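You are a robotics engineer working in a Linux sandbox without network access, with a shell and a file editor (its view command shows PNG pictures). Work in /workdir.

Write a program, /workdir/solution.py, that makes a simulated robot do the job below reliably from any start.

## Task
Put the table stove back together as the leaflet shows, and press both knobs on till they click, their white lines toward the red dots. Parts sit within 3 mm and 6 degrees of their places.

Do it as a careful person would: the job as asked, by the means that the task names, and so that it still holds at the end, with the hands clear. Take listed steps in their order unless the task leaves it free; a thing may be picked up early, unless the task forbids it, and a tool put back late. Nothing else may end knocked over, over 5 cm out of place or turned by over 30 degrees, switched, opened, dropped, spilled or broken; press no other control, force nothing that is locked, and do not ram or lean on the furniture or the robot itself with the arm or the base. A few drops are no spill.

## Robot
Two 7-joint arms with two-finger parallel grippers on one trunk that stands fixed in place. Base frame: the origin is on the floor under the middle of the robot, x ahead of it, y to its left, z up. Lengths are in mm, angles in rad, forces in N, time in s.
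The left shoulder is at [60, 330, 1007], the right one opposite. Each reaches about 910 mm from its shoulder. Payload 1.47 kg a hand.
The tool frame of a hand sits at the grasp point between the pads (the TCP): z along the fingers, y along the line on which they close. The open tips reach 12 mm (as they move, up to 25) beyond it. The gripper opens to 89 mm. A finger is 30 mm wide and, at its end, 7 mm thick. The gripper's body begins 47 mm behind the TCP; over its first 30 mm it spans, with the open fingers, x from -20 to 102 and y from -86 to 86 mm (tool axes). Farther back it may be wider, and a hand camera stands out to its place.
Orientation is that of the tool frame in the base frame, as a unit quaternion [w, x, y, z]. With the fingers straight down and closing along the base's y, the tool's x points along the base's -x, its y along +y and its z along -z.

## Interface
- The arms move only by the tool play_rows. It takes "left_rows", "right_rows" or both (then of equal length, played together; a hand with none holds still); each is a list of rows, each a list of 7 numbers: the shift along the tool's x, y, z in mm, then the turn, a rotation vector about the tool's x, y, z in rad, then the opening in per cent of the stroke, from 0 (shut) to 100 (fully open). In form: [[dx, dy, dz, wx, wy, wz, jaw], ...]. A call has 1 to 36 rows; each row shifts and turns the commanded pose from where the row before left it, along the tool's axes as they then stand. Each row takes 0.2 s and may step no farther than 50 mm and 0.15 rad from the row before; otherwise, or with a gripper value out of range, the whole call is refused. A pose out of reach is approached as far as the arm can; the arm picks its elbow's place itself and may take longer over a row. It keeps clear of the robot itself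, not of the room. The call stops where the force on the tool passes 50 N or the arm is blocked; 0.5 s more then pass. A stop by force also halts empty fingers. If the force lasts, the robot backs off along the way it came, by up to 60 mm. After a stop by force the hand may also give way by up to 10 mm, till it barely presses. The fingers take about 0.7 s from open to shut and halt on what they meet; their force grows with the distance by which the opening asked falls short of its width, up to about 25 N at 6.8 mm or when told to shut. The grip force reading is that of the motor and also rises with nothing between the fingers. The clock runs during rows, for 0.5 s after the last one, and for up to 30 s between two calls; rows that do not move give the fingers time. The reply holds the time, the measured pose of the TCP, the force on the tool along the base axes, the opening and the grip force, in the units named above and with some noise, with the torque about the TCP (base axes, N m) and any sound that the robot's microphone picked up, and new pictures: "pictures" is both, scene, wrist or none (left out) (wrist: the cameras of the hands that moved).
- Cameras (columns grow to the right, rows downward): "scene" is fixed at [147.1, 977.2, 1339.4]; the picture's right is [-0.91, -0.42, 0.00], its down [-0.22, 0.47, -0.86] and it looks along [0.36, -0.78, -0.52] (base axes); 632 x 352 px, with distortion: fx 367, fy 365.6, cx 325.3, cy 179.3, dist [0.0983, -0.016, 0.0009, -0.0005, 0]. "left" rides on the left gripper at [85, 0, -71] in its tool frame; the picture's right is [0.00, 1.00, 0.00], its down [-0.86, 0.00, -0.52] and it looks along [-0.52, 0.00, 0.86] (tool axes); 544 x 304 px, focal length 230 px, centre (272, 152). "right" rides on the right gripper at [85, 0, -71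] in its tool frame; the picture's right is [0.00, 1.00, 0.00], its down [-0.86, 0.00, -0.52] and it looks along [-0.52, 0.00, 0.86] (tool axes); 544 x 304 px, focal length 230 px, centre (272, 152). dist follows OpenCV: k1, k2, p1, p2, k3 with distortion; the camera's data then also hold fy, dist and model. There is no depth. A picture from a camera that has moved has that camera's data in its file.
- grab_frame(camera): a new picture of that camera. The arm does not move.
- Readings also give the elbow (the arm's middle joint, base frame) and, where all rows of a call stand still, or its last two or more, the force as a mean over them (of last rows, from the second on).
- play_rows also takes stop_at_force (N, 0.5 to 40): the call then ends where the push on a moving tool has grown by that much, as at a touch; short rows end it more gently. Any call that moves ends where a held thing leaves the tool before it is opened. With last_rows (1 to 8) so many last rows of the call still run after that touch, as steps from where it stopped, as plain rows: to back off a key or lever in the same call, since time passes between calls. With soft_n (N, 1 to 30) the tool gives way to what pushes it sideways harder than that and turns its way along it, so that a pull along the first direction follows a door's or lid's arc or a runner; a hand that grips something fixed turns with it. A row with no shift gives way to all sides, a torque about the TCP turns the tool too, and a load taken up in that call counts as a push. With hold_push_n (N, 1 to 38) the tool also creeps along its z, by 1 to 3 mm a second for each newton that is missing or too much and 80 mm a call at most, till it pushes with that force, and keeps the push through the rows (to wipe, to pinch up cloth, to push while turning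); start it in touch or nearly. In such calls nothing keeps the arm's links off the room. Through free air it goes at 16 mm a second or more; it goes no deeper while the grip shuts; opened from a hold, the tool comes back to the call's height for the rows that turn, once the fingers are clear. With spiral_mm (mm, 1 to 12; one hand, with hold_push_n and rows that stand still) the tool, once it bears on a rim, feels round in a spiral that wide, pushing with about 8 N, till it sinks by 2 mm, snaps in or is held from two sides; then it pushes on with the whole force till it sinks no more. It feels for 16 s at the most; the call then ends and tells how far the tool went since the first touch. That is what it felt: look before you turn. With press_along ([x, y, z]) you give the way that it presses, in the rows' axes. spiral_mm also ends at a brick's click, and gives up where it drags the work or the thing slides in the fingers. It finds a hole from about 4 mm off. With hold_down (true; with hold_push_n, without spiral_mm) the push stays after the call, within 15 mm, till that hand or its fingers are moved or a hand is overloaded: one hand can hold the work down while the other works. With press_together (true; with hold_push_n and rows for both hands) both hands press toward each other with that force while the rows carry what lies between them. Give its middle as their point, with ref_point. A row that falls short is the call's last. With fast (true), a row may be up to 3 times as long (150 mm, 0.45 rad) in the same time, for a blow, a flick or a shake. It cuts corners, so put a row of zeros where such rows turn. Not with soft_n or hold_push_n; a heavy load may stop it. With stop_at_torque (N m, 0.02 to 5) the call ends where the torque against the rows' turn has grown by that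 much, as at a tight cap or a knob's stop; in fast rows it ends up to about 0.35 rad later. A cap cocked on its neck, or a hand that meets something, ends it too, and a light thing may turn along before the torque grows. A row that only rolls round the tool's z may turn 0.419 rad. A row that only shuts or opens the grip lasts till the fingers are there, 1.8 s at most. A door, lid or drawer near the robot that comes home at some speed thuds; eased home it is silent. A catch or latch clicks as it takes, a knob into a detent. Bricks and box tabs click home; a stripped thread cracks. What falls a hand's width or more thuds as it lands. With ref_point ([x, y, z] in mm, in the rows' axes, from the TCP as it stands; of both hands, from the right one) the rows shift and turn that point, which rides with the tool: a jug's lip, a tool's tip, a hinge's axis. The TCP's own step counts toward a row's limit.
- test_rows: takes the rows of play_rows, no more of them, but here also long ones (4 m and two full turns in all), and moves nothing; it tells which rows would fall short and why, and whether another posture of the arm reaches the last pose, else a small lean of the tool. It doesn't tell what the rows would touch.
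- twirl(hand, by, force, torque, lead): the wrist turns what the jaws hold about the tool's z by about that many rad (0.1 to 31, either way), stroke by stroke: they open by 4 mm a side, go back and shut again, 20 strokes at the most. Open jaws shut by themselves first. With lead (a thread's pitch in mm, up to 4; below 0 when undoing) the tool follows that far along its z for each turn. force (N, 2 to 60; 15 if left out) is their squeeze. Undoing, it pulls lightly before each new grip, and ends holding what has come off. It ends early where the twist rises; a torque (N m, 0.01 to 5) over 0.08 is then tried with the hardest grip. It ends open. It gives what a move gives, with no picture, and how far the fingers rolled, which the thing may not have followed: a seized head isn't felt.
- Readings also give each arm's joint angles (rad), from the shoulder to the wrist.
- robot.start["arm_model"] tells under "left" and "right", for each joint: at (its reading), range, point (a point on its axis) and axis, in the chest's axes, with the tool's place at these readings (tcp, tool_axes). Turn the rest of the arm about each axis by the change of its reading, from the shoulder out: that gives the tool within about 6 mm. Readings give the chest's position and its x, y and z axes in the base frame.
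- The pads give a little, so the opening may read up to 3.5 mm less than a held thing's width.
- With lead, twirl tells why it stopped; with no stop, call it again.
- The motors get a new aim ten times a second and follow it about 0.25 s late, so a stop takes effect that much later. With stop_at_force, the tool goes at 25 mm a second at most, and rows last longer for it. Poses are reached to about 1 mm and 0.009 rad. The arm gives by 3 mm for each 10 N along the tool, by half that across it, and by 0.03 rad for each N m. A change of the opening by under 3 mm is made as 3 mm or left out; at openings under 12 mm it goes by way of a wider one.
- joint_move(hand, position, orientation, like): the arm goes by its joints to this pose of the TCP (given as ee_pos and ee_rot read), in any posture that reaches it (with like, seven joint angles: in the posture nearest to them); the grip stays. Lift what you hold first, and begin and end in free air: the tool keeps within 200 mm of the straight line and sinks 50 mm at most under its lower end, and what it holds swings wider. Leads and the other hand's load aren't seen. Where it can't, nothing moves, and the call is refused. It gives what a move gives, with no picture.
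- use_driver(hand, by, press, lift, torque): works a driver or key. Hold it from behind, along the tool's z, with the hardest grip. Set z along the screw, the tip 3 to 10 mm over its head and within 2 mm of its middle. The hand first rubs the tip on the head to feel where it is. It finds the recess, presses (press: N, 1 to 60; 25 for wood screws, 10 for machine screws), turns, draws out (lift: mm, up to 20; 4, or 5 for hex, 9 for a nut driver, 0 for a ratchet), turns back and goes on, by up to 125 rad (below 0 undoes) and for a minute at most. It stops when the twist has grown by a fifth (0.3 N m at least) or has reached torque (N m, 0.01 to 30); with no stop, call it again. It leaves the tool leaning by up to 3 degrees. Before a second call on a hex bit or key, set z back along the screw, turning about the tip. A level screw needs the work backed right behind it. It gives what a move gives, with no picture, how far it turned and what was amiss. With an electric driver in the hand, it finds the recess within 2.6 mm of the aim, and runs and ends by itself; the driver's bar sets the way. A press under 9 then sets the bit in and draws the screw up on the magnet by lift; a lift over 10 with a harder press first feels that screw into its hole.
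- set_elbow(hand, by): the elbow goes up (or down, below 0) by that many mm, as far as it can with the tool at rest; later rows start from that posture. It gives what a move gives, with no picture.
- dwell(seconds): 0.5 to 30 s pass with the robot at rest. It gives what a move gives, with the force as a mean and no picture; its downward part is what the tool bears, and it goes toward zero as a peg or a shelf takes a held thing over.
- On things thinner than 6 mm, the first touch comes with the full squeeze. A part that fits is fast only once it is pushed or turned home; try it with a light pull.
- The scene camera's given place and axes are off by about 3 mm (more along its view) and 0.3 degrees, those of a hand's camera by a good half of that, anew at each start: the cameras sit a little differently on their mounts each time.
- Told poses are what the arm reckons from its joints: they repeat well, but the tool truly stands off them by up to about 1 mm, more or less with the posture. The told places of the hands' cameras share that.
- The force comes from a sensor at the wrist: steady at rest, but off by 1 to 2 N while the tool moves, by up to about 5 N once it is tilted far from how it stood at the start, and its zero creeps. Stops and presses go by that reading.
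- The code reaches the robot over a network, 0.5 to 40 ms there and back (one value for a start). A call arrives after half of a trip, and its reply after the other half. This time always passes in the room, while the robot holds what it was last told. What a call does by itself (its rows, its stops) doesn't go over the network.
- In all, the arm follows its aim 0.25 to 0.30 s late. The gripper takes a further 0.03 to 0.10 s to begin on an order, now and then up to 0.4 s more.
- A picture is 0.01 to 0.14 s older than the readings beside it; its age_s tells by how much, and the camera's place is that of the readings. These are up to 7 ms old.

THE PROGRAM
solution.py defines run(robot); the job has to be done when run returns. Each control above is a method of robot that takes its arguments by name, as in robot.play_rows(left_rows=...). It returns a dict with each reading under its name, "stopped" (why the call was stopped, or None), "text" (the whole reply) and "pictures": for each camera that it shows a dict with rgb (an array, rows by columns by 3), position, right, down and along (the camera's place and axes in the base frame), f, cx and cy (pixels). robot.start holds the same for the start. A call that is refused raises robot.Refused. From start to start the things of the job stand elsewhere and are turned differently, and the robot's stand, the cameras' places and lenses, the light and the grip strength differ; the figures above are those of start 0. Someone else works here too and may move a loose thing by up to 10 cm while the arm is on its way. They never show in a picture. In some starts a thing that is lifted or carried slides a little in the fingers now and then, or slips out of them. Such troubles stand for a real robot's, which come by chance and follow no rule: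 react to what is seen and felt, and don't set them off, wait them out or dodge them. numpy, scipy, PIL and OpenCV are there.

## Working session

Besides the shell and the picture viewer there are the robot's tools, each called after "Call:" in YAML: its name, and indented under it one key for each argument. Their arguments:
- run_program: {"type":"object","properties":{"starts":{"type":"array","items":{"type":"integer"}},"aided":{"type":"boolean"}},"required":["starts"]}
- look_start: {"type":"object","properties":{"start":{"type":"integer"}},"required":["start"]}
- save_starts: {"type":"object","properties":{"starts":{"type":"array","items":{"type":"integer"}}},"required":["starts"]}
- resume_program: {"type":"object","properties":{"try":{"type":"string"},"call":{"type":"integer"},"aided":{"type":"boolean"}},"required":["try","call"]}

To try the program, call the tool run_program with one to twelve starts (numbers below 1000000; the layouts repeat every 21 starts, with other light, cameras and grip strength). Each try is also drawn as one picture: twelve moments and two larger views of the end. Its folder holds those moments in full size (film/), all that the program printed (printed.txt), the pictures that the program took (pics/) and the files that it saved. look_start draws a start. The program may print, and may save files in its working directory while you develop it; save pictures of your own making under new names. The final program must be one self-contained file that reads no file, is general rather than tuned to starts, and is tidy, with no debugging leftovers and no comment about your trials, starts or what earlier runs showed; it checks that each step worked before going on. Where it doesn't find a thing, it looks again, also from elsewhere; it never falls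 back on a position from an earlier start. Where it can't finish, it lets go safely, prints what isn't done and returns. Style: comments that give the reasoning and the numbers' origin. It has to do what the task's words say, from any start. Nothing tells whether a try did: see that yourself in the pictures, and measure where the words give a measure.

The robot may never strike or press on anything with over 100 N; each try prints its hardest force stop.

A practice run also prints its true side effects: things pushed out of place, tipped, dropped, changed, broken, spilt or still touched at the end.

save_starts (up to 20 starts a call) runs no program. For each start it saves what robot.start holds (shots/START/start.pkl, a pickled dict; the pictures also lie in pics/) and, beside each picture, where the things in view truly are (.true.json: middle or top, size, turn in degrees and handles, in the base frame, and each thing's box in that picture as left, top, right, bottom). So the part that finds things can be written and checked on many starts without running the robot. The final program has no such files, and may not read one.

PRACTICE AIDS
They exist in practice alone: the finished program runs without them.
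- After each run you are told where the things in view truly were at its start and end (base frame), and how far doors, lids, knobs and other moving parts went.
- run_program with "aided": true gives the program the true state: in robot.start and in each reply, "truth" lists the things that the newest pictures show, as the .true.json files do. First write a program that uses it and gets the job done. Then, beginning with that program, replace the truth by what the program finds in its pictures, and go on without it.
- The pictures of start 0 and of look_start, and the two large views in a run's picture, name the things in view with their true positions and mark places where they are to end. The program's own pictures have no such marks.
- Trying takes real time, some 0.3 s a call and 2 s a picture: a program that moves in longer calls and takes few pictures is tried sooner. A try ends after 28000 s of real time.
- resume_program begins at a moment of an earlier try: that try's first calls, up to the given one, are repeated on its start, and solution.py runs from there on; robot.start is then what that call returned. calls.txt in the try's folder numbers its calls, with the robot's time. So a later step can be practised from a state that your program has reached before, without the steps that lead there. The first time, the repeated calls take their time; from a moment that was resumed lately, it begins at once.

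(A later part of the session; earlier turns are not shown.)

```bash
cd /workdir; sed -n 330,680p dev/main.py
```

```text
        flat = (pixels - self.centre) / self.focal
        ray = np.concatenate([flat, np.ones_like(flat[..., :1])], -1) @ self.axes.T
        return self.origin + ray * (z - self.origin[2]) / np.minimum(ray[..., 2:], -1e-3)

    @staticmethod
    def sample(image, pixels):
        rows = pixels.reshape(-1, pixels.shape[-2], 2).astype(np.float32)
        return cv2.remap(image, rows, None, cv2.INTER_LINEAR).reshape(pixels.shape[:-1] + image.shape[2:])

    def hide(self, points):
        """Leave out what lies behind the convex body with these corners."""
        hull = cv2.convexHull(np.round(self.project(points)).astype(np.int32))
        cv2.fillConvexPoly(self.clear, hull, 0)

    def colour(self, points):
        pixels = self.project(points)
        shown = self.sample(self.rgb, pixels)[self.sample(self.clear, pixels) > 0.9]
        return np.median(shown, axis=0) + 1 if len(shown) else np.ones(3)

    def trace(self, outline, p, axes):
        """Pixels and normals of an outline at one pose or many; which samples face the camera;
        which of those are in view."""
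        points, tangents, faces = (outline[:, k] @ np.swapaxes(axes, -1, -2) for k in range(3))
        points = points + p[..., None, :]
        pixels = self.project(points)
        normals = (self.project(points + tangents) - pixels)[..., ::-1] * [1, -1]
        normals /= np.linalg.norm(normals, axis=-1, keepdims=True) + 1e-9
        facing = ((self.origin - points) * faces).sum(-1) >= 0
        return pixels, normals, facing, facing & (self.sample(self.clear, pixels) > 0.9)

    def match(self, outline, p, axes, field, share):
        """1 where every sample lies on an edge that runs its way, about 0 on anything else. The
        figure is cut where less than the given share of the outline is in view."""
        pixels, normals, facing, seen = self.trace(outline, p, axes)
        nx, ny, edge = normals[..., 0], normals[..., 1], self.sample(field, pixels)
        agreement = edge[..., 0] * (nx * nx - ny * ny) + edge[..., 1] * 2 * nx * ny
        return (agreement * seen).sum(-1) / np.maximum(seen.sum(-1), share * facing.sum(-1))

    def fit(self, outline, p, axes, freedoms, share=0.5):
        """Move an outline from a pose to where it suits the picture best. Each freedom is a
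        motion (see slide and spin), how far to try it either way, and the step to try it in.
        Returns the amount of each motion, and the match."""
        motions = np.array([motion for motion, _, _ in freedoms])

        def pose(amounts):
            motion = amounts @ motions
            return p + motion[..., :3], Rotation.from_rotvec(motion[..., 3:]).as_matrix() @ axes

        def misses(amounts):
            # Least squares on these is a robust (Cauchy) fit, with a scale of half a pixel; the
            # last terms hold a motion in place that the edges say nothing about.
            q, turned = pose(amounts)
            miss = ((self.project(q + points @ turned.T) - found) * normals).sum(1)
            return np.r_[weights * np.sign(miss) * np.sqrt(np.log1p(4 * miss ** 2)), 0.02 * (amounts - first)]

        grid = np.array(list(itertools.product(
            *(np.arange(-(reach // step), reach // step + 1) * float(step) for _, reach, step in freedoms))))
        best = first = grid[np.argmax(self.match(outline, *pose(grid), self.blurred, share))]
        for span in (2.5, 2, 1.5):
            pixels, normals, _, seen = self.trace(outline, *pose(best))
            if seen.sum() < 10:
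                return best, 0
            pixels, normals, points = pixels[seen], normals[seen], outline[seen, 0]
            across = np.linspace(-span, span, 21)
            tensor = self.sample(self.tensor, pixels[:, None] + across[:, None] * normals[:, None])
            strength = (tensor * np.c_[normals ** 2, 2 * normals.prod(1)][:, None]).sum(-1).clip(1e-6)
            peak = strength.max(1)
            crest = (strength / peak[:, None] - 0.6).clip(0)
            found = pixels + normals * ((crest * across).sum(1) / crest.sum(1))[:, None]
            weights = np.sqrt(peak / (peak + 25))
            best = least_squares(misses, best, method='lm').x
        return best, float(self.match(outline, *pose(best), self.edges, share))

    def settle(self, thing, reach, swing, share=0.5):
        """The thing as it stands in this picture, within a reach and a swing of the guess, and
        how sure that is: 1 or more counts as seen."""
        kind = thing.kind
        freedoms = [(slide(X), reach, reach / 6), (slide(Y), reach, reach / 6)]
        if not kind.round:
            freedoms = [(slide(X), reach, 1.5), (slide(Y), reach, 1.5), (spin(Z), swing, 7 if kind is KNOB else 2)]
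        amounts, match = self.fit(kind.outline, thing.p, rot_z(thing.yaw), freedoms, share)
        return Thing(kind, thing.p + [*amounts[:2], 0], thing.yaw + amounts[2:].sum()), match / kind.least

    def has_colours(self, thing):
        """Whether a thing on the table shows its own colour, with brown wood round it."""
        kind = thing.kind
        own = self.colour(thing.p + circle(*kind.face)[:, 0])
        table = self.colour(thing.p + circle(kind.radius + 14, 0)[:, 0])
        (red, green, blue), brightness = own / own.sum(), own.sum() / table.sum()
        suits = {'brass': green - blue > 0.15,
                 'steel': red - blue < 0.09 and brightness > 1.1,
                 'black': red - blue < 0.11 and brightness < 1.2}[kind.colour]
        return suits and table[0] - table[2] > 0.055 * table.sum() and (kind is not KNOB or self.has_line(thing))

    def has_line(self, knob):
        """Whether the bar is white on the knob's front half and dark on the other."""
        front, back = (self.colour(knob.p + line((6 * s, 0, 24), (13 * s, 0, 24))[:, 0] @ rot_z(knob.yaw).T)
                       for s in (1, -1))
        return front.sum() > 1.2 * back.sum()

    def spot(self, kind, z):
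        """All things of a kind that stand on the level z, each with how sure it is."""
        rows, columns = self.clear.shape
        places = self.cast(np.dstack(np.meshgrid(np.arange(0., columns, 2), np.arange(0., rows, 2))), z)
        probe = kind.circles[np.linspace(0, len(kind.circles) - 1, 48).astype(int)]
        match = np.array([self.match(probe, row, np.eye(3), self.blurred, 0.8) for row in places])
        peaks = (match == maximum_filter(match, 9)) & (match > 0.25)
        found = [self.settle(Thing(kind, p, 0), 3, kind.period / 2, share=0.9)
                 for p in places[peaks][np.argsort(-match[peaks])[:8]]]
        return [(thing, sure) for thing, sure in found if sure >= 1]

    def spot_stove(self):
        """The stove's place and yaw, from a pair of red dots with washers beside them, or None."""
        red, green, blue = np.moveaxis(self.rgb + 10, 2, 0)
        # The dots are as blue as they are green; wood and brass are not.
        redness = (red - green - 2 * abs(green - blue)) / (red + green + blue)
        _, _, stats, middles = cv2.connectedComponentsWithStats((redness > 0.1).astype(np.uint8))
        best, stove = 0.6, None
        for pair in itertools.permutations(middles[1:][np.argsort(-stats[1:, 4])[:12]], 2):
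            left, right = self.cast(np.array(pair), self.origin[2] - 1) - self.origin
            drop = 2 * SPINDLE[1] / apart(left, right)      # their known distance gives their depth
            p = self.origin + drop * (left + right) / 2
            yaw = np.degrees(np.arctan2(*(left - right)[1::-1])) - 90
            match = self.match(PANEL, p, rot_z(yaw), self.blurred, 0.8) if drop < 700 else 0
            if match > 0.25:
                amounts, _ = self.fit(STOVE, p, rot_z(yaw), [(slide((p - self.origin) / drop), 8, 1), (spin(Z), 1.5, 0.5),
                                                             (slide(X), 0, 1), (slide(Y), 0, 1)])
                p, yaw = p + amounts[0] * (p - self.origin) / drop + [*amounts[2:], 0], wrap(yaw + amounts[1])
                match = self.match(PANEL, p, rot_z(yaw), self.edges, 0.8)
                if match > best:
                    best, stove = match, (p, yaw)
        return stove


class Hand:
    """One arm with its gripper and camera."""

    def __init__(self, robot, name):
        self.robot, self.name, self.reply = robot, name, robot.start
        self.side = 1 if name == 'left' else -1
        self.shoulder = np.array([60, 330 * self.side, 1007])
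        self.rest = Pose(self.shoulder + [300, 110 * self.side, 53], 0, 10)
        self.opening = FULL_OPENING
        self.mount_errors = []
        self.sounds = ''

    def read(self, name):
        return self.reply[f'{self.name}_{name}']

    @property
    def p(self):
        return np.array(self.read('ee_pos'), float)

    @property
    def axes(self):
        return Rotation.from_quat(np.roll(self.read('ee_rot'), -1)).as_matrix()

    @property
    def joints(self):
        return np.array(self.read('joint angles'))

    @property
    def pose(self):
        """The yaw is counted on through the last joint, so that a turn never runs into its stop."""
        return Pose.of(self.p, self.axes, self.bearing(self.p) + self.side * np.degrees(self.joints[6]))

    def bearing(self, p):
        return np.degrees(np.arctan2(*(p - self.shoulder)[1::-1]))

    def slack(self, pose):
        """Reach to spare. By the arm's model, the wrist lies on a circle of radius 76 mm, 247 mm
        behind the TCP, and gets 649 mm from the shoulder at the most."""
        along = pose.axes[:, 2]
        arm = pose.p - 247 * along - self.shoulder
        return 649 - np.hypot(arm @ along, np.linalg.norm(np.cross(arm, along)) - 76)

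    def play(self, rows, **options):
        """Returns why the rows were stopped, or None."""
        jaw = 100 * self.opening / FULL_OPENING
        for first in range(0, len(rows), 36):
            part = [[*map(float, row), jaw] for row in rows[first:first + 36]]
            self.reply = self.robot.play_rows(**{f'{self.name}_rows': part}, **options)
            self.sounds += str(self.reply.get('heard', ''))
            if self.reply['stopped']:
                break
        return self.reply['stopped']

    def move(self, *way, step=30, **options):
        """Go through the poses in straight lines, by at most step mm and 7 degrees a row; a last
        row at rest lets the arm catch up, as a picture is a little older than its readings."""
        p, axes, rows = self.p, self.axes, []
        for start, end in zip((self.pose, *way), way):
            for pose in start.toward(end, step, 7):
                swing = Rotation.from_matrix(axes.T @ pose.axes).as_rotvec()
                pieces = int(np.linalg.norm(swing) / 0.14) + 1
                rows += [[*(pose.p - p) @ axes, *swing / pieces]] + [[0, 0, 0, *swing / pieces]] * (pieces - 1)
                p, axes = pose.p, pose.axes
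        return self.play(rows + [[0] * 6], **options)

    def is_at(self, pose):
        return np.linalg.norm(self.p - pose.p) < 4

    def unwind(self):
        """Left to itself the elbow drifts outward, till the first joint meets its stop. This
        puts it back on top; the arm has to be at its place of rest, far from everything."""
        if abs(self.joints - REST_JOINTS)[[0, 2]].max() > np.radians(25):
            try:
                self.reply = self.robot.joint_move(hand=self.name, position=self.p.tolist(),
                                                   orientation=list(self.read('ee_rot')), like=REST_JOINTS.tolist())
            except self.robot.Refused:
                self.reply = self.robot.set_elbow(hand=self.name, by=300)

    def set_opening(self, opening):
        self.opening = min(opening, FULL_OPENING)
        self.play([[0] * 6])

    def holds(self, grip):
        """The pads give by up to 3.5 mm."""
        return -3.5 <= self.read('gripper_width') - grip.width <= 2

    def look(self):
        """The camera sits a few mm off its nominal place, which is more than the parts' play.
        Whenever the fingers are wide open, their outline in the picture tells by how much."""
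        shot = self.robot.grab_frame(camera=self.name)['pictures'][self.name]
        p, axes, opening = self.p, self.axes, self.read('gripper_width')
        picture = Picture(shot, p + axes @ CAMERA)
        if opening > FULL_OPENING - 2:
            shift, match = picture.fit(finger_outline(opening), p, axes, [(slide(a), 9, 1) for a in axes.T])
            if match > 0.75:
                self.mount_errors.append(-shift)
        if self.mount_errors:
            picture.origin = picture.origin + axes @ np.median(self.mount_errors, axis=0)
        for hull, side in itertools.product((finger_hull, link_hull), (1, -1)):
            picture.hide(p + (hull(opening) * [1, side, 1]) @ axes.T)
        return picture


# ----------------------------------------------------------------------------------- the job

HOVER = 45      # height of the close look over a grip: the fingers then clear all but a support
SEATED = 3      # half the height of the lowest rim that a part could be standing on
PLAY = 12       # the fingers open so much wider than the part


def gripping(grip, thing, turn, tilt):
    """The tool's pose for a grip on a thing. Leaning pads are moved along the part, so that it
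    is held near their lower corner, and are raised to keep that corner at the grip's height."""
    pose = Pose(thing.p, thing.yaw + turn, tilt)
    along_pad = -np.clip(tilt / 2, -10, 10)
    low = grip.low + (15 - abs(along_pad)) * abs(pose.axes[2, 0])
    return pose.moved(rot_z(pose.yaw) @ [-grip.out, 0, low] - pose.axes @ [along_pad, 0, tip(grip.width)])


@dataclass(frozen=True)
class Plan:
    cost: float
    hand: Hand
    grip: Grip
    tilt: float
    pick_turn: float    # the tool's yaw against the part's, where it is taken
    put_turn: float     # and against the yaw of its goal


@dataclass
class Load:
    plan: Plan
    origin: Thing       # as it stood when it was taken
    foot: np.ndarray    # in the tool frame


class Job:
    def __init__(self, robot):
        self.hands = [Hand(robot, 'left'), Hand(robot, 'right')]
        self.stove, self.stove_yaw = None, None
        self.loose = []     # the parts known to stand on the table
        self.done = []      # the steps done
        self.load = None

    # ---- what stands where

    def on_stove(self, points):
        return self.stove + points @ rot_z(self.stove_yaw).T

    def goal(self, step):
        return Thing(step.kind, self.on_stove(step.place), self.stove_yaw + step.kind.yaw)

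    def over_stove(self, points):
        """Level distance outside the stove's sides, below 0 inside."""
        local = ((points - self.stove) @ rot_z(self.stove_yaw))[..., :2]
        return (abs(local - STOVE_MIDDLE) - STOVE_HALF).max(-1)

    def drums(self, but=None):
        """The parts and the stove's pegs, each as the foot, radius and height of a drum."""
        parts = [t for t in self.loose + [self.goal(step) for step in self.done] if t is not but]
        pegs = [(p, radius, PEG_HEIGHT) for place, radius in ((BURNER, 24), (SPINDLE, 4))
                for p in self.on_stove(mirrored(place))]
        return pegs + [(t.p, t.kind.radius, t.kind.height) for t in parts]

    def clearance(self, points, but):
        """The least gap between the points and the stove or the parts."""
        gaps = [np.maximum(self.over_stove(points), points[:, 2] - self.stove[2])]
        return np.min(gaps + [np.maximum(apart(points, p) - radius, points[:, 2] - p[2] - height)
                              for p, radius, height in self.drums(but)])

    def ground(self, points, margin):
        """How high things reach within a margin round each point. The table counts as covered
        with small parts, since somebody may have moved one."""
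        table = self.stove[2] - STOVE_HEIGHT + KNOB.height
        heights = [np.where(self.over_stove(points) < margin, self.stove[2], table)]
        return np.max(heights + [np.where(apart(points, p) < radius + margin, p[2] + height, table)
                                 for p, radius, height in self.drums()], axis=0)

    def hidden(self, thing, pose):
        """The share of a thing's foot that the stove hides from the camera of a hand at this pose."""
        camera, rim = pose.p + pose.axes @ CAMERA, thing.p + circle(thing.kind.radius, 0)[:, 0]
        rise = (self.stove[2] - thing.p[2]) / (camera[2] - thing.p[2])
        return np.mean(self.over_stove(rim + rise * (camera - rim)) < 0) if rise > 0.1 else 0

    def free_height(self):
        """With the TCP this high, the finger tips pass over everything with 20 mm to spare."""
        return max(p[2] + height for p, _, height in self.drums()) + 50

    # ---- getting about

    def route(self, start, end):
        """The leaflet stands behind the stove, so a way to or from back there goes round it."""
        near, far = sorted((start, end), key=lambda pose: pose.p[0])
        corner = max(near.p[0], self.on_stove(BURNER)[0])
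        return [start, far.moved((corner - far.p[0]) * X), end] if far.p[0] > corner + 40 else [start, end]

    def cross(self, hand, pose):
        """Rise over everything, cross and come down."""
        if self.stove is None:
            return hand.move(pose)
        z = self.free_height()
        return hand.move(*self.route(hand.pose.at_least(z), pose.at_least(z)), pose)

    def park(self, hand):
        self.cross(hand, hand.rest)
        hand.unwind()

    def travel(self, hand, pose):
        """Bring an empty hand to a pose, with the other out of the way. An arm that falls short,
        or whose upper arm has rolled over by a quarter turn, sets out afresh from its rest."""
        for other in self.hands:
            if other is not hand and not other.is_at(other.rest):
                self.park(other)
        self.cross(hand, pose)
        if not hand.is_at(pose) or abs(hand.joints[2]) > np.pi / 2:
            self.park(hand)
            self.cross(hand, pose)
```

```bash
cd /workdir; sed -n 680,1000p dev/main.py; cat dev/harness.py; cat dev/build.sh dev/sum.py dev/sheet.py dev/dropstats.py
```

```text
            self.cross(hand, pose)
        return hand.is_at(pose)

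    def skimming(self, pose):
        """A pose of the loaded hand, brought to the height at which all clears by 12 mm."""
        points = pose.p + hand_hull(self.load.plan.grip.width) @ pose.axes.T
        foot = pose.p + pose.axes @ self.load.foot
        return pose.up(12 + max((self.ground(points, 15) - points[:, 2]).max(),
                                self.ground(foot, self.load.origin.kind.radius + 15) - foot[2]))

    def carry(self, pose):
        """Take the load to a pose. It goes low and at 100 mm/s, so that a part that slips out
        is neither thrown nor falls far. Raises Setback if it does not get there."""
        hand = self.load.plan.hand
        if not hand.holds(self.load.plan.grip):
            raise Setback('it slipped out')
        corners = self.route(hand.pose, replace(pose, p=np.r_[pose.p[:2], hand.p[2]]))
        way = [self.skimming(pose) for pose in
               corners[:1] + [p for a, b in zip(corners, corners[1:]) for p in a.toward(b, 18, 7)]]
        heights = maximum_filter([pose.p[2] for pose in way], 3)    # so the steps between clear, too
        heights[-1] = max(heights[-1], pose.p[2])
        hand.move(*(pose.at_least(z) for pose, z in zip(way, heights)), pose, step=20)
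        if not hand.holds(self.load.plan.grip) or not hand.is_at(pose):
            raise Setback('it did not get over its place')

    def look_down(self, point, height, hand=None):
        """A picture straight down on a point, or from as near to above it as the arm reaches."""
        hand = hand or self.hands[int(point[1] < 0)]
        pose = Pose(point + height * Z, 0, CAMERA_TILT)
        pose = pose.moved(-pose.axes @ CAMERA)
        while hand.slack(pose) < 20 and apart(pose.p, hand.shoulder) > 300:
            pose = pose.moved(0.02 * (hand.shoulder - pose.p) * [1, 1, 0])
        self.travel(hand, pose)
        if hand.opening < FULL_OPENING:
            hand.set_opening(FULL_OPENING)
        return hand.look()

    # ---- finding things

    def find_stove(self, hand):
        """Look over the space before the robot from a little above its shoulders, then look at
        the stove from close by, with both burners in view for a long base line."""
        views = [(x, y * hand.side) for x in (570, 700, 450) for y in (100, 350, -100)]
        for x, y in views:
            stove = self.look_down(np.array([x, y, hand.shoulder[2]]), 150, hand).spot_stove()
            if stove:
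                stove = self.look_down(stove[0] + rot_z(stove[1]) @ [20, 0, 0], 250, hand).spot_stove()
            if stove and hand.mount_errors:
                self.stove, self.stove_yaw = stove
                return
        raise Trouble('the stove was not found')

    def wanted(self, kind):
        return sum(step.kind is kind for step in STEPS if step not in self.done)

    def hide_stove(self, picture):
        corners = [(*(STOVE_MIDDLE + STOVE_HALF * signs), 0) for signs in itertools.product((1, -1), repeat=2)]
        picture.hide(self.on_stove(np.array(corners)))

    def scan(self, point, height=330):
        """Look down on a point of the table and take note of all parts in view."""
        z = self.stove[2] - STOVE_HEIGHT
        picture = self.look_down(np.array([*point[:2], z]), height)
        self.hide_stove(picture)
        found = [(thing, sure) for kind in dict.fromkeys(step.kind for step in STEPS) if self.wanted(kind)
                 for thing, sure in picture.spot(kind, z) if picture.has_colours(thing)]
        fresh = []
        # A knob's disc would pass for a cap, so knobs have the first claim on a place.
        for thing, _ in sorted(found, key=lambda f: (f[0].kind is not KNOB, -f[1])):
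            if all(apart(thing.p, t.p) > thing.kind.radius + t.kind.radius - 8 for t in fresh):
                fresh.append(thing)
                self.loose = [t for t in self.loose if apart(thing.p, t.p) > thing.kind.radius + t.kind.radius - 8]
                twins = [t for t in self.loose if t.kind is thing.kind]
                if len(twins) >= self.wanted(thing.kind):     # then one of them has been moved
                    stale = [t for t in twins if t not in fresh]
                    if not stale:
                        continue
                    self.loose.remove(min(stale, key=lambda t: apart(t.p, thing.p)))
                self.loose.append(thing)

    def search(self, enough):
        """Scan the table round the stove until enough() holds; a second round looks from
        other places, since glare, fingers or the stove may hide a part from the first."""
        rounds = (((-130, 130), (-90, 420), (150, 400)), ((-170, 40), (-170, 330), (20, 330), (20, 600), (260, 450)))
        for views in rounds:
            for side, (x, y) in itertools.product((1, -1), views):
                if enough():
                    return
                self.scan(self.on_stove(np.array([x, y * side, 0])))

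    def count(self, kind):
        return sum(t.kind is kind for t in self.loose)

    def choose(self, step):
        """Of two equal parts, the one on the side where it is to go."""
        self.search(lambda: self.count(step.kind) >= self.wanted(step.kind))
        if not self.count(step.kind):
            raise Trouble(f'no {step.kind.name} was found')
        return max((t for t in self.loose if t.kind is step.kind), key=lambda t: t.p[1] * step.side)

    # ---- planning a grip

    def end_cost(self, hand, grip, thing, turn, tilt, but):
        """How awkward it is to hold a thing so: infinite where it cannot be done."""
        pose = gripping(grip, thing, turn, tilt)
        twist = abs(pose.yaw - hand.bearing(pose.p))
        slack = min(hand.slack(pose), hand.slack(pose.at_least(self.free_height() + 35)))
        if slack < 8 or twist > 160:    # the last joint turns a little farther than that
            return np.inf
        hull = hand_hull(min(grip.width + PLAY, FULL_OPENING))
        # The tips are meant to come close to what the part stands on.
        points = pose.p + hull @ pose.axes.T
        gap = self.clearance(points[points[:, 2] > thing.p[2] + grip.low + 5] if self.over_stove(thing.p) < 0 else points, but)
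        if gap < 2:
            return np.inf
        hidden = self.hidden(thing, pose) + self.hidden(thing, pose.up(HOVER))
        return twist / 15 + max(0, 25 - slack) + 4 * max(0, 10 - gap) + 15 * hidden

    def plan(self, thing, goal, tried=()):
        """The least awkward way to take a thing to its goal with one grip, or None. The tilt is
        the same at both ends, which keeps the part upright; it serves to gain reach. Yaws that
        have been tried in vain are avoided, so that the next look is from another side."""
        kind, plans = thing.kind, []
        for hand, grip, tilt in itertools.product(self.hands, kind.grips, range(-15, 46, 5)):
            if plans and abs(tilt) + grip.cost > min(plan.cost for plan in plans):
                continue
            picks, puts = ({turn: self.end_cost(hand, grip, end, turn, tilt, thing)
                            for turn in range(-540, 541, grip.every)
                            if abs(end.yaw + turn - hand.bearing(end.p)) < 175} for end in (thing, goal))
            for turn in picks:
                picks[turn] += 20 * sum(abs(wrap(thing.yaw + turn - yaw)) < 40 for yaw in tried)
            plans += [Plan(abs(tilt) + grip.cost + picks[a] + puts[b], hand, grip, tilt, a, b)
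                      for a, b in itertools.product(picks, puts)
                      if (a - b) % kind.period == 0 and picks[a] + puts[b] < np.inf]
            plans = sorted(plans, key=lambda plan: plan.cost)[:1]
        return plans[0] if plans else None

    # ---- handling a part

    def pick(self, thing, plan):
        """Take a part. Returns whether that worked; where it was not as it had been seen, what
        is known of the table is brought up to date."""
        hand, grip = plan.hand, plan.grip
        hand.opening = min(grip.width + PLAY, FULL_OPENING)
        view = gripping(grip, thing, plan.pick_turn, plan.tilt).up(HOVER)
        if self.hidden(thing, view) > 0.2:
            view = view.moved((thing.p - view.p - view.axes @ CAMERA) * [0.8, 0.8, 0]).at_least(self.free_height())
        self.travel(hand, view)
        self.loose.remove(thing)
        seen = self.recognise(hand, thing, 9)
        if seen and apart(seen.p, thing.p) > 5:
            self.loose.append(seen)
            return False
        if seen:
            pose = gripping(grip, seen, plan.pick_turn, plan.tilt)
            if apart(hand.p, pose.p) > 8:
                self.travel(hand, pose.up(HOVER))
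            blocked = hand.move(pose.up(HOVER - 10), pose, step=5, stop_at_force=4)
            still = seen if blocked or self.hidden(seen, pose) > 0.2 else self.recognise(hand, seen, 6, lenience=0.7)
            if not blocked and still and apart(still.p, seen.p) < 2.5:
                hand.set_opening(0)
                if hand.holds(grip):
                    self.load = Load(plan, seen, (seen.p - hand.p) @ hand.axes * [1, 0, 1])    # they centre it
                    hand.move(self.skimming(pose), step=10)
                    return True
                hand.set_opening(grip.width + PLAY)
        self.scan(thing.p, 280)
        return False

    def recognise(self, hand, thing, reach, lenience=1):
        picture = hand.look()
        if self.over_stove(thing.p) > 0:
            self.hide_stove(picture)
        seen, sure = picture.settle(thing, reach, 8)
        return seen if sure >= lenience and (thing.kind is not KNOB or picture.has_line(seen)) else None

    def peek(self, step):
        """Carry the part to where the camera sees both it and its seat. Returns the goal as it
        is seen from there, and takes note if the part has slid down in the fingers."""
        load, kind, goal = self.load, step.kind, self.goal(step)
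        plan, hand = load.plan, load.plan.hand
        pose = gripping(plan.grip, goal, plan.put_turn, plan.tilt)
        if kind is not SUPPORT:     # which can be seen through
            # Put the seat in the middle of the strip of picture that the load leaves free.
            angle, distance = np.radians(6 if kind is DISH else 16), 190 if kind is DISH else 140
            sight = CAMERA + distance * np.array([-np.sin(angle), 0, np.cos(angle)])
            pose = replace(pose, p=goal.p + (kind.entry - kind.level) * Z - pose.axes @ sight)
        for higher in (0, 20):
            self.carry(pose.at_least(self.skimming(pose).p[2]).up(higher))
            picture = hand.look()
            seat = np.array([*goal.p[:2], self.stove[2]])
            shift, match = picture.fit(step.seat, seat, rot_z(self.stove_yaw), [(slide(X), 6, 1), (slide(Y), 6, 1)])
            if match > 0.55:
                (sunk,), match = picture.fit(kind.outline, hand.p + hand.axes @ load.foot,
                                             rot_z(hand.pose.yaw - plan.put_turn), [(slide(-Z), 12, 0.5)], 0.3)
                if sunk > 1 and match > 0.5 * kind.least:
                    load.foot = load.foot - sunk * hand.axes[2]
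                return replace(goal, p=goal.p + [*shift, 0])
        raise Setback('its seat was not seen')

    def lower(self, goal, turn, rim):
        """Lower the load till it bears, from a little over a rim that is so much higher than the
        goal. Returns how far its foot then is above the goal."""
        plan = self.load.plan
        pose = Pose(goal.p, goal.yaw + turn, plan.tilt)
        pose = pose.moved(-pose.axes @ self.load.foot)
        self.carry(pose.up(rim + 8))
        plan.hand.move(pose.up(rim + 6), pose.up(-4), step=2, stop_at_force=5)
        if not plan.hand.holds(plan.grip):
            raise Setback('it slipped out')
        return plan.hand.p[2] - pose.p[2]

    def let_go(self):
        plan, self.load = self.load.plan, None
        plan.hand.set_opening(plan.grip.width + PLAY)
        plan.hand.move(plan.hand.pose.up(HOVER), step=15)

    def place(self, step):
        """Bring the load to its seat and let go. Returns its goal."""
        plan, hand = self.load.plan, self.load.plan.hand
        for _ in range(2):
            goal = self.peek(step)
            height = self.lower(goal, plan.put_turn, step.kind.entry - step.kind.level)
            if height > SEATED:
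                before = hand.p[2]
                hand.play([[0] * 6] * 2, hold_push_n=8, spiral_mm=4, press_along=(-hand.axes[2]).tolist())
                height += hand.p[2] - before
            if height <= SEATED:
                self.let_go()
                return goal
        raise Setback('it did not go into its seat')

    def unload(self):
        """Put the load back where it was taken; if it has slipped out, find it again."""
        plan, origin = self.load.plan, self.load.origin
        if plan.hand.holds(plan.grip):
            with suppress(Setback):
                self.lower(origin, plan.pick_turn, 0)
        if plan.hand.holds(plan.grip):
            self.let_go()
            self.loose.append(origin)
            self.find_stove(plan.hand)
        else:
            print(f'A {origin.kind.name} slipped out of the fingers.')
            where = plan.hand.p + plan.hand.axes @ self.load.foot
            self.load = None
            self.recover(origin.kind, where)

    def recover(self, kind, where):
        self.scan(where, 280)

    def press(self, knob):
        """Press a knob home with the shut finger tips; its catch takes at about 20 N. The hand
        stands upright for this, since a leaning one also pushes sideways and cocks the knob.
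        Returns whether it clicked."""
        pose = Pose(knob.p + (KNOB.height + tip(0)) * Z, knob.yaw, 0)
        hand = max(self.hands, key=lambda hand: min(hand.slack(pose), 20) - apart(hand.p, pose.p) / 100)
        hand.set_opening(0)
        hand.sounds = ''
        for force in (28, 38):
            if self.travel(hand, pose.up(8)):
                hand.move(pose.up(-25), step=1.5, stop_at_force=force)
                hand.move(pose.up(HOVER), step=10)
            if 'snap' in hand.sounds or 'click' in hand.sounds:
                return True
        return False

    def do(self, step):
        tried = []
        for _ in range(8):
            thing = self.choose(step)
            plan = self.plan(thing, self.goal(step), tried)
            if not plan:
                raise Trouble(f'no grip takes the {step.name} to its place')
            if not self.pick(thing, plan):
                tried.append(thing.yaw + plan.pick_turn)
                continue
            try:
                goal = self.place(step)
            except Setback:
                self.unload()
                continue
            seen = self.recognise(plan.hand, goal, 9)
            if not seen:
                raise Trouble(f'the {step.name} is not seen in its place')
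            in_place = apart(seen.p, goal.p) < 2.2 and abs(seen.yaw - goal.yaw) < 4
            if in_place and (step.kind is not KNOB or self.press(seen)):
                self.done.append(step)
                return
            self.loose.append(seen)
        raise Trouble(f'the {step.name} could not be put in place')

    def assemble(self):
        for hand in self.hands:
            self.park(hand)
        for hand in self.hands:
            self.find_stove(hand)
        self.search(lambda: len(self.loose) == len(STEPS))
        for step in STEPS:
            self.do(step)

    def stand_clear(self):
        if self.load:
            with suppress(Setback):
                self.lower(self.load.origin, self.load.plan.pick_turn, 0)
            self.let_go()
        for hand in self.hands:
            self.park(hand)


def run(robot):
    job = Job(robot)
    try:
        job.assemble()
        print('The stove is together, and both knobs have clicked.')
    except (Trouble, robot.Refused) as trouble:
        print(f'Stopped: {trouble}. Not done:', ', '.join(s.name for s in STEPS if s not in job.done))
    job.stand_clear()

# ======================= development harness =======================
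import pickle, builtins, sys, traceback, time as _time
np.set_printoptions(precision=1, suppress=True, linewidth=200)
_LOG = open('log.txt', 'w'); _JL = open('joints.txt', 'w'); _SHOTS = []; _ST = dict(truth=[], t=0, n=0)
def log(*a): builtins.print(f"[{_ST['n']:3d} {_ST['t']:5.0f}]", *a, file=_LOG, flush=True)
def print(*a): log('PRINT', *a); builtins.print(*a)
def _true(kind, near):
    nm = 'stove knob' if kind.name == 'knob' else kind.name
    T = [t for t in _ST['truth'] if t['name'] == nm]
    if not T: return None
    t = min(T, key=lambda t: np.linalg.norm(np.array(t['centre']) - near))
    return np.array(t['centre']) - [0, 0, kind.height / 2], t['yaw'] + (90 if kind is KNOB else 45), t['tilt']
def _err(th):
    t = _true(th.kind, th.p)
    if not t: return 'no truth'
    return f"err {th.p - t[0]}" + ('' if th.kind.round else f" yaw {wrap(th.yaw - t[1], th.kind.period):.1f}") + (f' TILT {t[2]}' if t[2] else '')
class _Proxy:
    def __init__(s, r): s._r = r; s.start = r.start; s.Refused = r.Refused
    def __getattr__(s, name):
        f = getattr(s._r, name)
        def call(**k):
            if name == 'play_rows' and _ST.pop('drop', None):
                key = [x for x in k if x.endswith('_rows')][0]; rows = k[key]; n = _RNG.integers(1, max(2, len(rows) - 1))
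                w = min(100, (_ST['job'].load.plan.grip.width + 10) / 0.89)
                f(**{key: rows[:n] + [[*x[:6], w] for x in rows[n:n + 2]]}); _ST['n'] += 2
                r = f(**{key: [[0] * 6 + [w]] * 4}); r = f(**{key: [[0] * 7]}, pictures='both'); log('DROP at row', n, 'of', len(rows), np.array(r[key[:-4] + 'ee_pos']))
                k = {key: [[0] * 7]}; _ST['truth'] = r.get('truth', []); r['stopped'] = 'drop'; return r
            r = f(**k); _ST['n'] += 1; _ST['t'] = r.get('time', _ST['t'])
            if 'truth' in r: _ST['truth'] = r['truth']
            _ST['reply'] = r
            if name != 'grab_frame':
                hn = k.get('hand') or ('left' if 'left_rows' in k else 'right')
                if hn + '_ee_pos' in r: builtins.print(_ST['n'], name, hn, np.array(r[hn + '_ee_pos']).round(), np.degrees(r[hn + '_joint angles']).round(), np.array(r[hn + '_elbow']).round(), r[hn + '_ft_force'], file=_JL, flush=True)
            t = [l for l in r['text'].split('\n') if not l.startswith(('left_', 'right_', 'time', 'chest')) and 'allow a turn' not in l and 'as was asked' not in l]
            if t and name != 'grab_frame' and not ('stop_at_force' in k and len(t) == 1 and 'grew' in t[0]): log('   !', name, [l[:170] for l in t])
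            return r
        return call
def _wrap(cls, name, after):
    f = getattr(cls, name)
    def g(self, *a, **k):
        r = f(self, *a, **k); after(self, r, *a, **k); return r
    setattr(cls, name, g)
def _looked(h, pic):
    tag = sys._getframe(2).f_code.co_name; up = sys._getframe(3).f_code.co_name
    if up == 'g': up = sys._getframe(4).f_code.co_name
    r = _ST['reply']
    _SHOTS.append(dict(tag=f"{up}.{tag} {_ST.get('step','')}", hand=h.name, pic=r['pictures'][h.name], truth=r.get('truth', []), p=h.p, R=h.axes, width=h.read('gripper_width'),
                       mount=h.axes.T @ (pic.origin - h.p) - CAMERA, time=_ST['t'], call=_ST['n'], stove=(_ST['job'].stove, _ST['job'].stove_yaw)))
_wrap(Hand, 'look', _looked)
def _fitted(p, r, *a, **k): _ST.setdefault('fits', []).append(round(r[1], 2)); _ST['last'] = r
_wrap(Picture, 'fit', _fitted)
_wrap(Job, 'find_stove', lambda j, r, h: log('stove', j.stove, round(j.stove_yaw, 2), 'mount', np.median(h.mount_errors, 0), [t['centre'] for t in _ST['truth'] if t['name'] == 'table stove']))
_wrap(Job, 'scan', lambda j, r, p, *a, **k: log(f'scan #{len(_SHOTS)-1}', p[:2].round(), len(j.loose), [(t.kind.name, t.p, _err(t)) for t in j.loose if (_true(t.kind, t.p) and apart(_true(t.kind, t.p)[0], t.p) > 4 and not (t.kind in (DISH, KNOB, SUPPORT) and apart(_true(t.kind, t.p)[0], t.p) > 300))]))
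_wrap(Job, 'plan', lambda j, r, t, g, *a: log('plan', t.kind.name, t.p, r and f"{r.hand.name} cost {r.cost:.0f} w {r.grip.width} out {r.grip.out} tilt {r.tilt} yaw {t.yaw + r.pick_turn:.0f}>{g.yaw + r.put_turn:.0f}"))
_wrap(Job, 'recognise', lambda j, r, h, t, *a, **k: log(f'  see #{len(_SHOTS)-1}', 'match', _ST['fits'][-1], 'shift', _ST['last'][0], _err(r) if r else 'NOT SEEN ' + _err(t)))
def _peeked(j, r, step):
    h = j.load.plan.hand; t = _true(step.kind, h.p); foot = j.load.foot
    d = (t[0] - h.p) @ h.axes - foot if t else 0 * Z
    log(f'  peek #{len(_SHOTS)-1}', _ST['fits'][-2:], 'seat', r.p - j.goal(step).p, 'sunk', _ST['last'][0], 'w', h.read('gripper_width'), 'left slide', d, 'tilt', t and t[2], 'SLID' if np.linalg.norm(d) > 3 or _ST['last'][0][0] > 2.5 else '')
_si = Setback.__init__
Setback.__init__ = lambda s, m: (log('SETBACK', m), _si(s, m))[1]
_wrap(Job, 'peek', _peeked)
_wrap(Job, 'lower', lambda j, r, *a: log('  lower', round(r, 1), j.load.plan.hand.read('ft_force')))
_do = Job.do
def _do2(j, step): _ST['step'] = step.name; _do(j, step)
Job.do = _do2
_init = Job.__init__
def _init2(j, r): _init(j, r); _ST['job'] = j
Job.__init__ = _init2
_RNG = np.random.default_rng(); DROP = 0
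_carry = Job.carry
def _carry2(j, pose):
    if sys._getframe(1).f_code.co_name in DROP_IN and _RNG.random() < DROP: _ST['drop'] = True
    _carry(j, pose)
Job.carry = _carry2; DROP_IN = ('peek',)
_rec = Job.recover
def _rec2(j, kind, where):
    r = j.hands[0].robot.play_rows(left_rows=[[0] * 6 + [j.hands[0].opening / 0.89]], pictures='both')
    nm = 'stove knob' if kind.name == 'knob' else kind.name
    T = [t for t in _ST['truth'] if t['name'] == nm and all(s.kind is not kind or apart(j.goal(s).p, np.array(t['centre'])) > 5 for s in j.done)]
    t = min(T, key=lambda t: apart(np.array(t['centre']), where), default=None)
    log('LANDED', kind.name, 'from', (where - j.stove).round(), 'at', t and (np.array(t['centre']) - [0, 0, kind.height / 2] - j.stove).round(), 'tilt', t and t['tilt'])
    _rec(j, kind, where)
Job.recover = _rec2
_run = run
def run(robot):
    t0 = _time.process_time()
    try: _run(_Proxy(robot))
    except Exception: log(traceback.format_exc()); raise
    finally: log('cpu', _time.process_time() - t0); pickle.dump(_SHOTS, open('shots.pkl', 'wb'))
#!/bin/sh
cd /workdir; if [ "$1" = clean ]; then cp dev/main.py solution.py; else cat dev/main.py dev/harness.py > solution.py; fi; python -m py_compile solution.py
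import sys,glob,re
for d in sorted(glob.glob(f'/workdir/runs/{sys.argv[1]}_*'),key=lambda d:int(d.split('start')[1])):
    L=open(d+'/log.txt').read().split('\n');print('==',d.split('/')[-1],L[-2][:30])
    for l in L:
        m=re.search(r'lower (-?[\d.]+)',l);c=re.search(r'cost (\d+)',l)
        if re.search(r'NOT SEEN|SLID|SETBACK|LANDED|TROUBLE|TILT|Stopped|slipped|Error|line \d+|None|scan.*\[\(',l) or ('!' in l and 'snap' not in l and 'since the first' not in l) or (m and abs(float(m[1]))>2 and not 8<float(m[1])<10) or (c and int(c[1])>45): print(l[:int(sys.argv[2]) if len(sys.argv)>2 else 200])
import pickle,cv2,numpy as np,sys
# sheet.py run idx,idx,... scale cols [x0,y0,x1,y1] [gamma]
S=pickle.load(open(f'/workdir/runs/{sys.argv[1]}/shots.pkl','rb'))
idx=[int(i) for i in sys.argv[2].split(',')];sc=float(sys.argv[3]);cols=int(sys.argv[4])
box=[int(i) for i in sys.argv[5].split(',')] if len(sys.argv)>5 else [0,0,544,304]
g=float(sys.argv[6]) if len(sys.argv)>6 else 1
ims=[]
for i in idx:
    im=S[i]['pic']['rgb'][box[1]:box[3],box[0]:box[2],::-1]
    im=(255*(im/255.)**g).astype(np.uint8)
    im=cv2.resize(im,None,fx=sc,fy=sc,interpolation=cv2.INTER_CUBIC)
    cv2.putText(im,f"{i} {S[i]['tag']}",(5,18),0,0.6,(0,255,255),1);ims.append(im)
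while len(ims)%cols: ims.append(ims[0]*0)
cv2.imwrite('/workdir/view/a.png',np.vstack([np.hstack(ims[i:i+cols]) for i in range(0,len(ims),cols)]))

DROP = 0.72
def _recover(j, kind, where):
    nm = 'stove knob' if kind.name == 'knob' else kind.name
    T = [t for t in _ST['truth'] if t['name'] == nm and all(s.kind is not kind or apart(j.goal(s).p, np.array(t['centre'])) > 5 for s in j.done)]
    T = sorted(T, key=lambda t: apart(np.array(t['centre']), where))
    t = T[0] if T else None
    log('LANDED', kind.name, 'from', (where - j.stove).round(), 'at', t and (np.array(t['centre']) - [0, 0, kind.height / 2] - j.stove).round(), 'tilt', t and t['tilt'], 'went', t and apart(np.array(t['centre']), where).round())
    if not t or t['tilt'] > 3 or apart(np.array(t['centre']), where) > 150:
        if t: j.loose.append(Thing(replace(kind, name='junk'), np.array(t['centre']) - [0, 0, kind.height / 2], 0))
        raise Trouble('tilted')
    j.loose.append(Thing(kind, np.array(t['centre']) - [0, 0, kind.height / 2], t['yaw'] + (90 if kind is KNOB else 45)))
Job.recover = _recover
def _do3(j, step):
    try: _do2(j, step)
    except Trouble as e: log('TROUBLE', e); j.done.append(step)
Job.do = _do3
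Job.choose = lambda j, step: max([t for t in j.loose if t.kind is step.kind] or (_ for _ in ()).throw(Trouble('none')), key=lambda t: t.p[1] * step.side)
```

```bash
cd /workdir; dev/build.sh; tail -3 solution.py
```

```text
    try: _run(_Proxy(robot))
    except Exception: log(traceback.format_exc()); raise
    finally: log('cpu', _time.process_time() - t0); pickle.dump(_SHOTS, open('shots.pkl', 'wb'))
```

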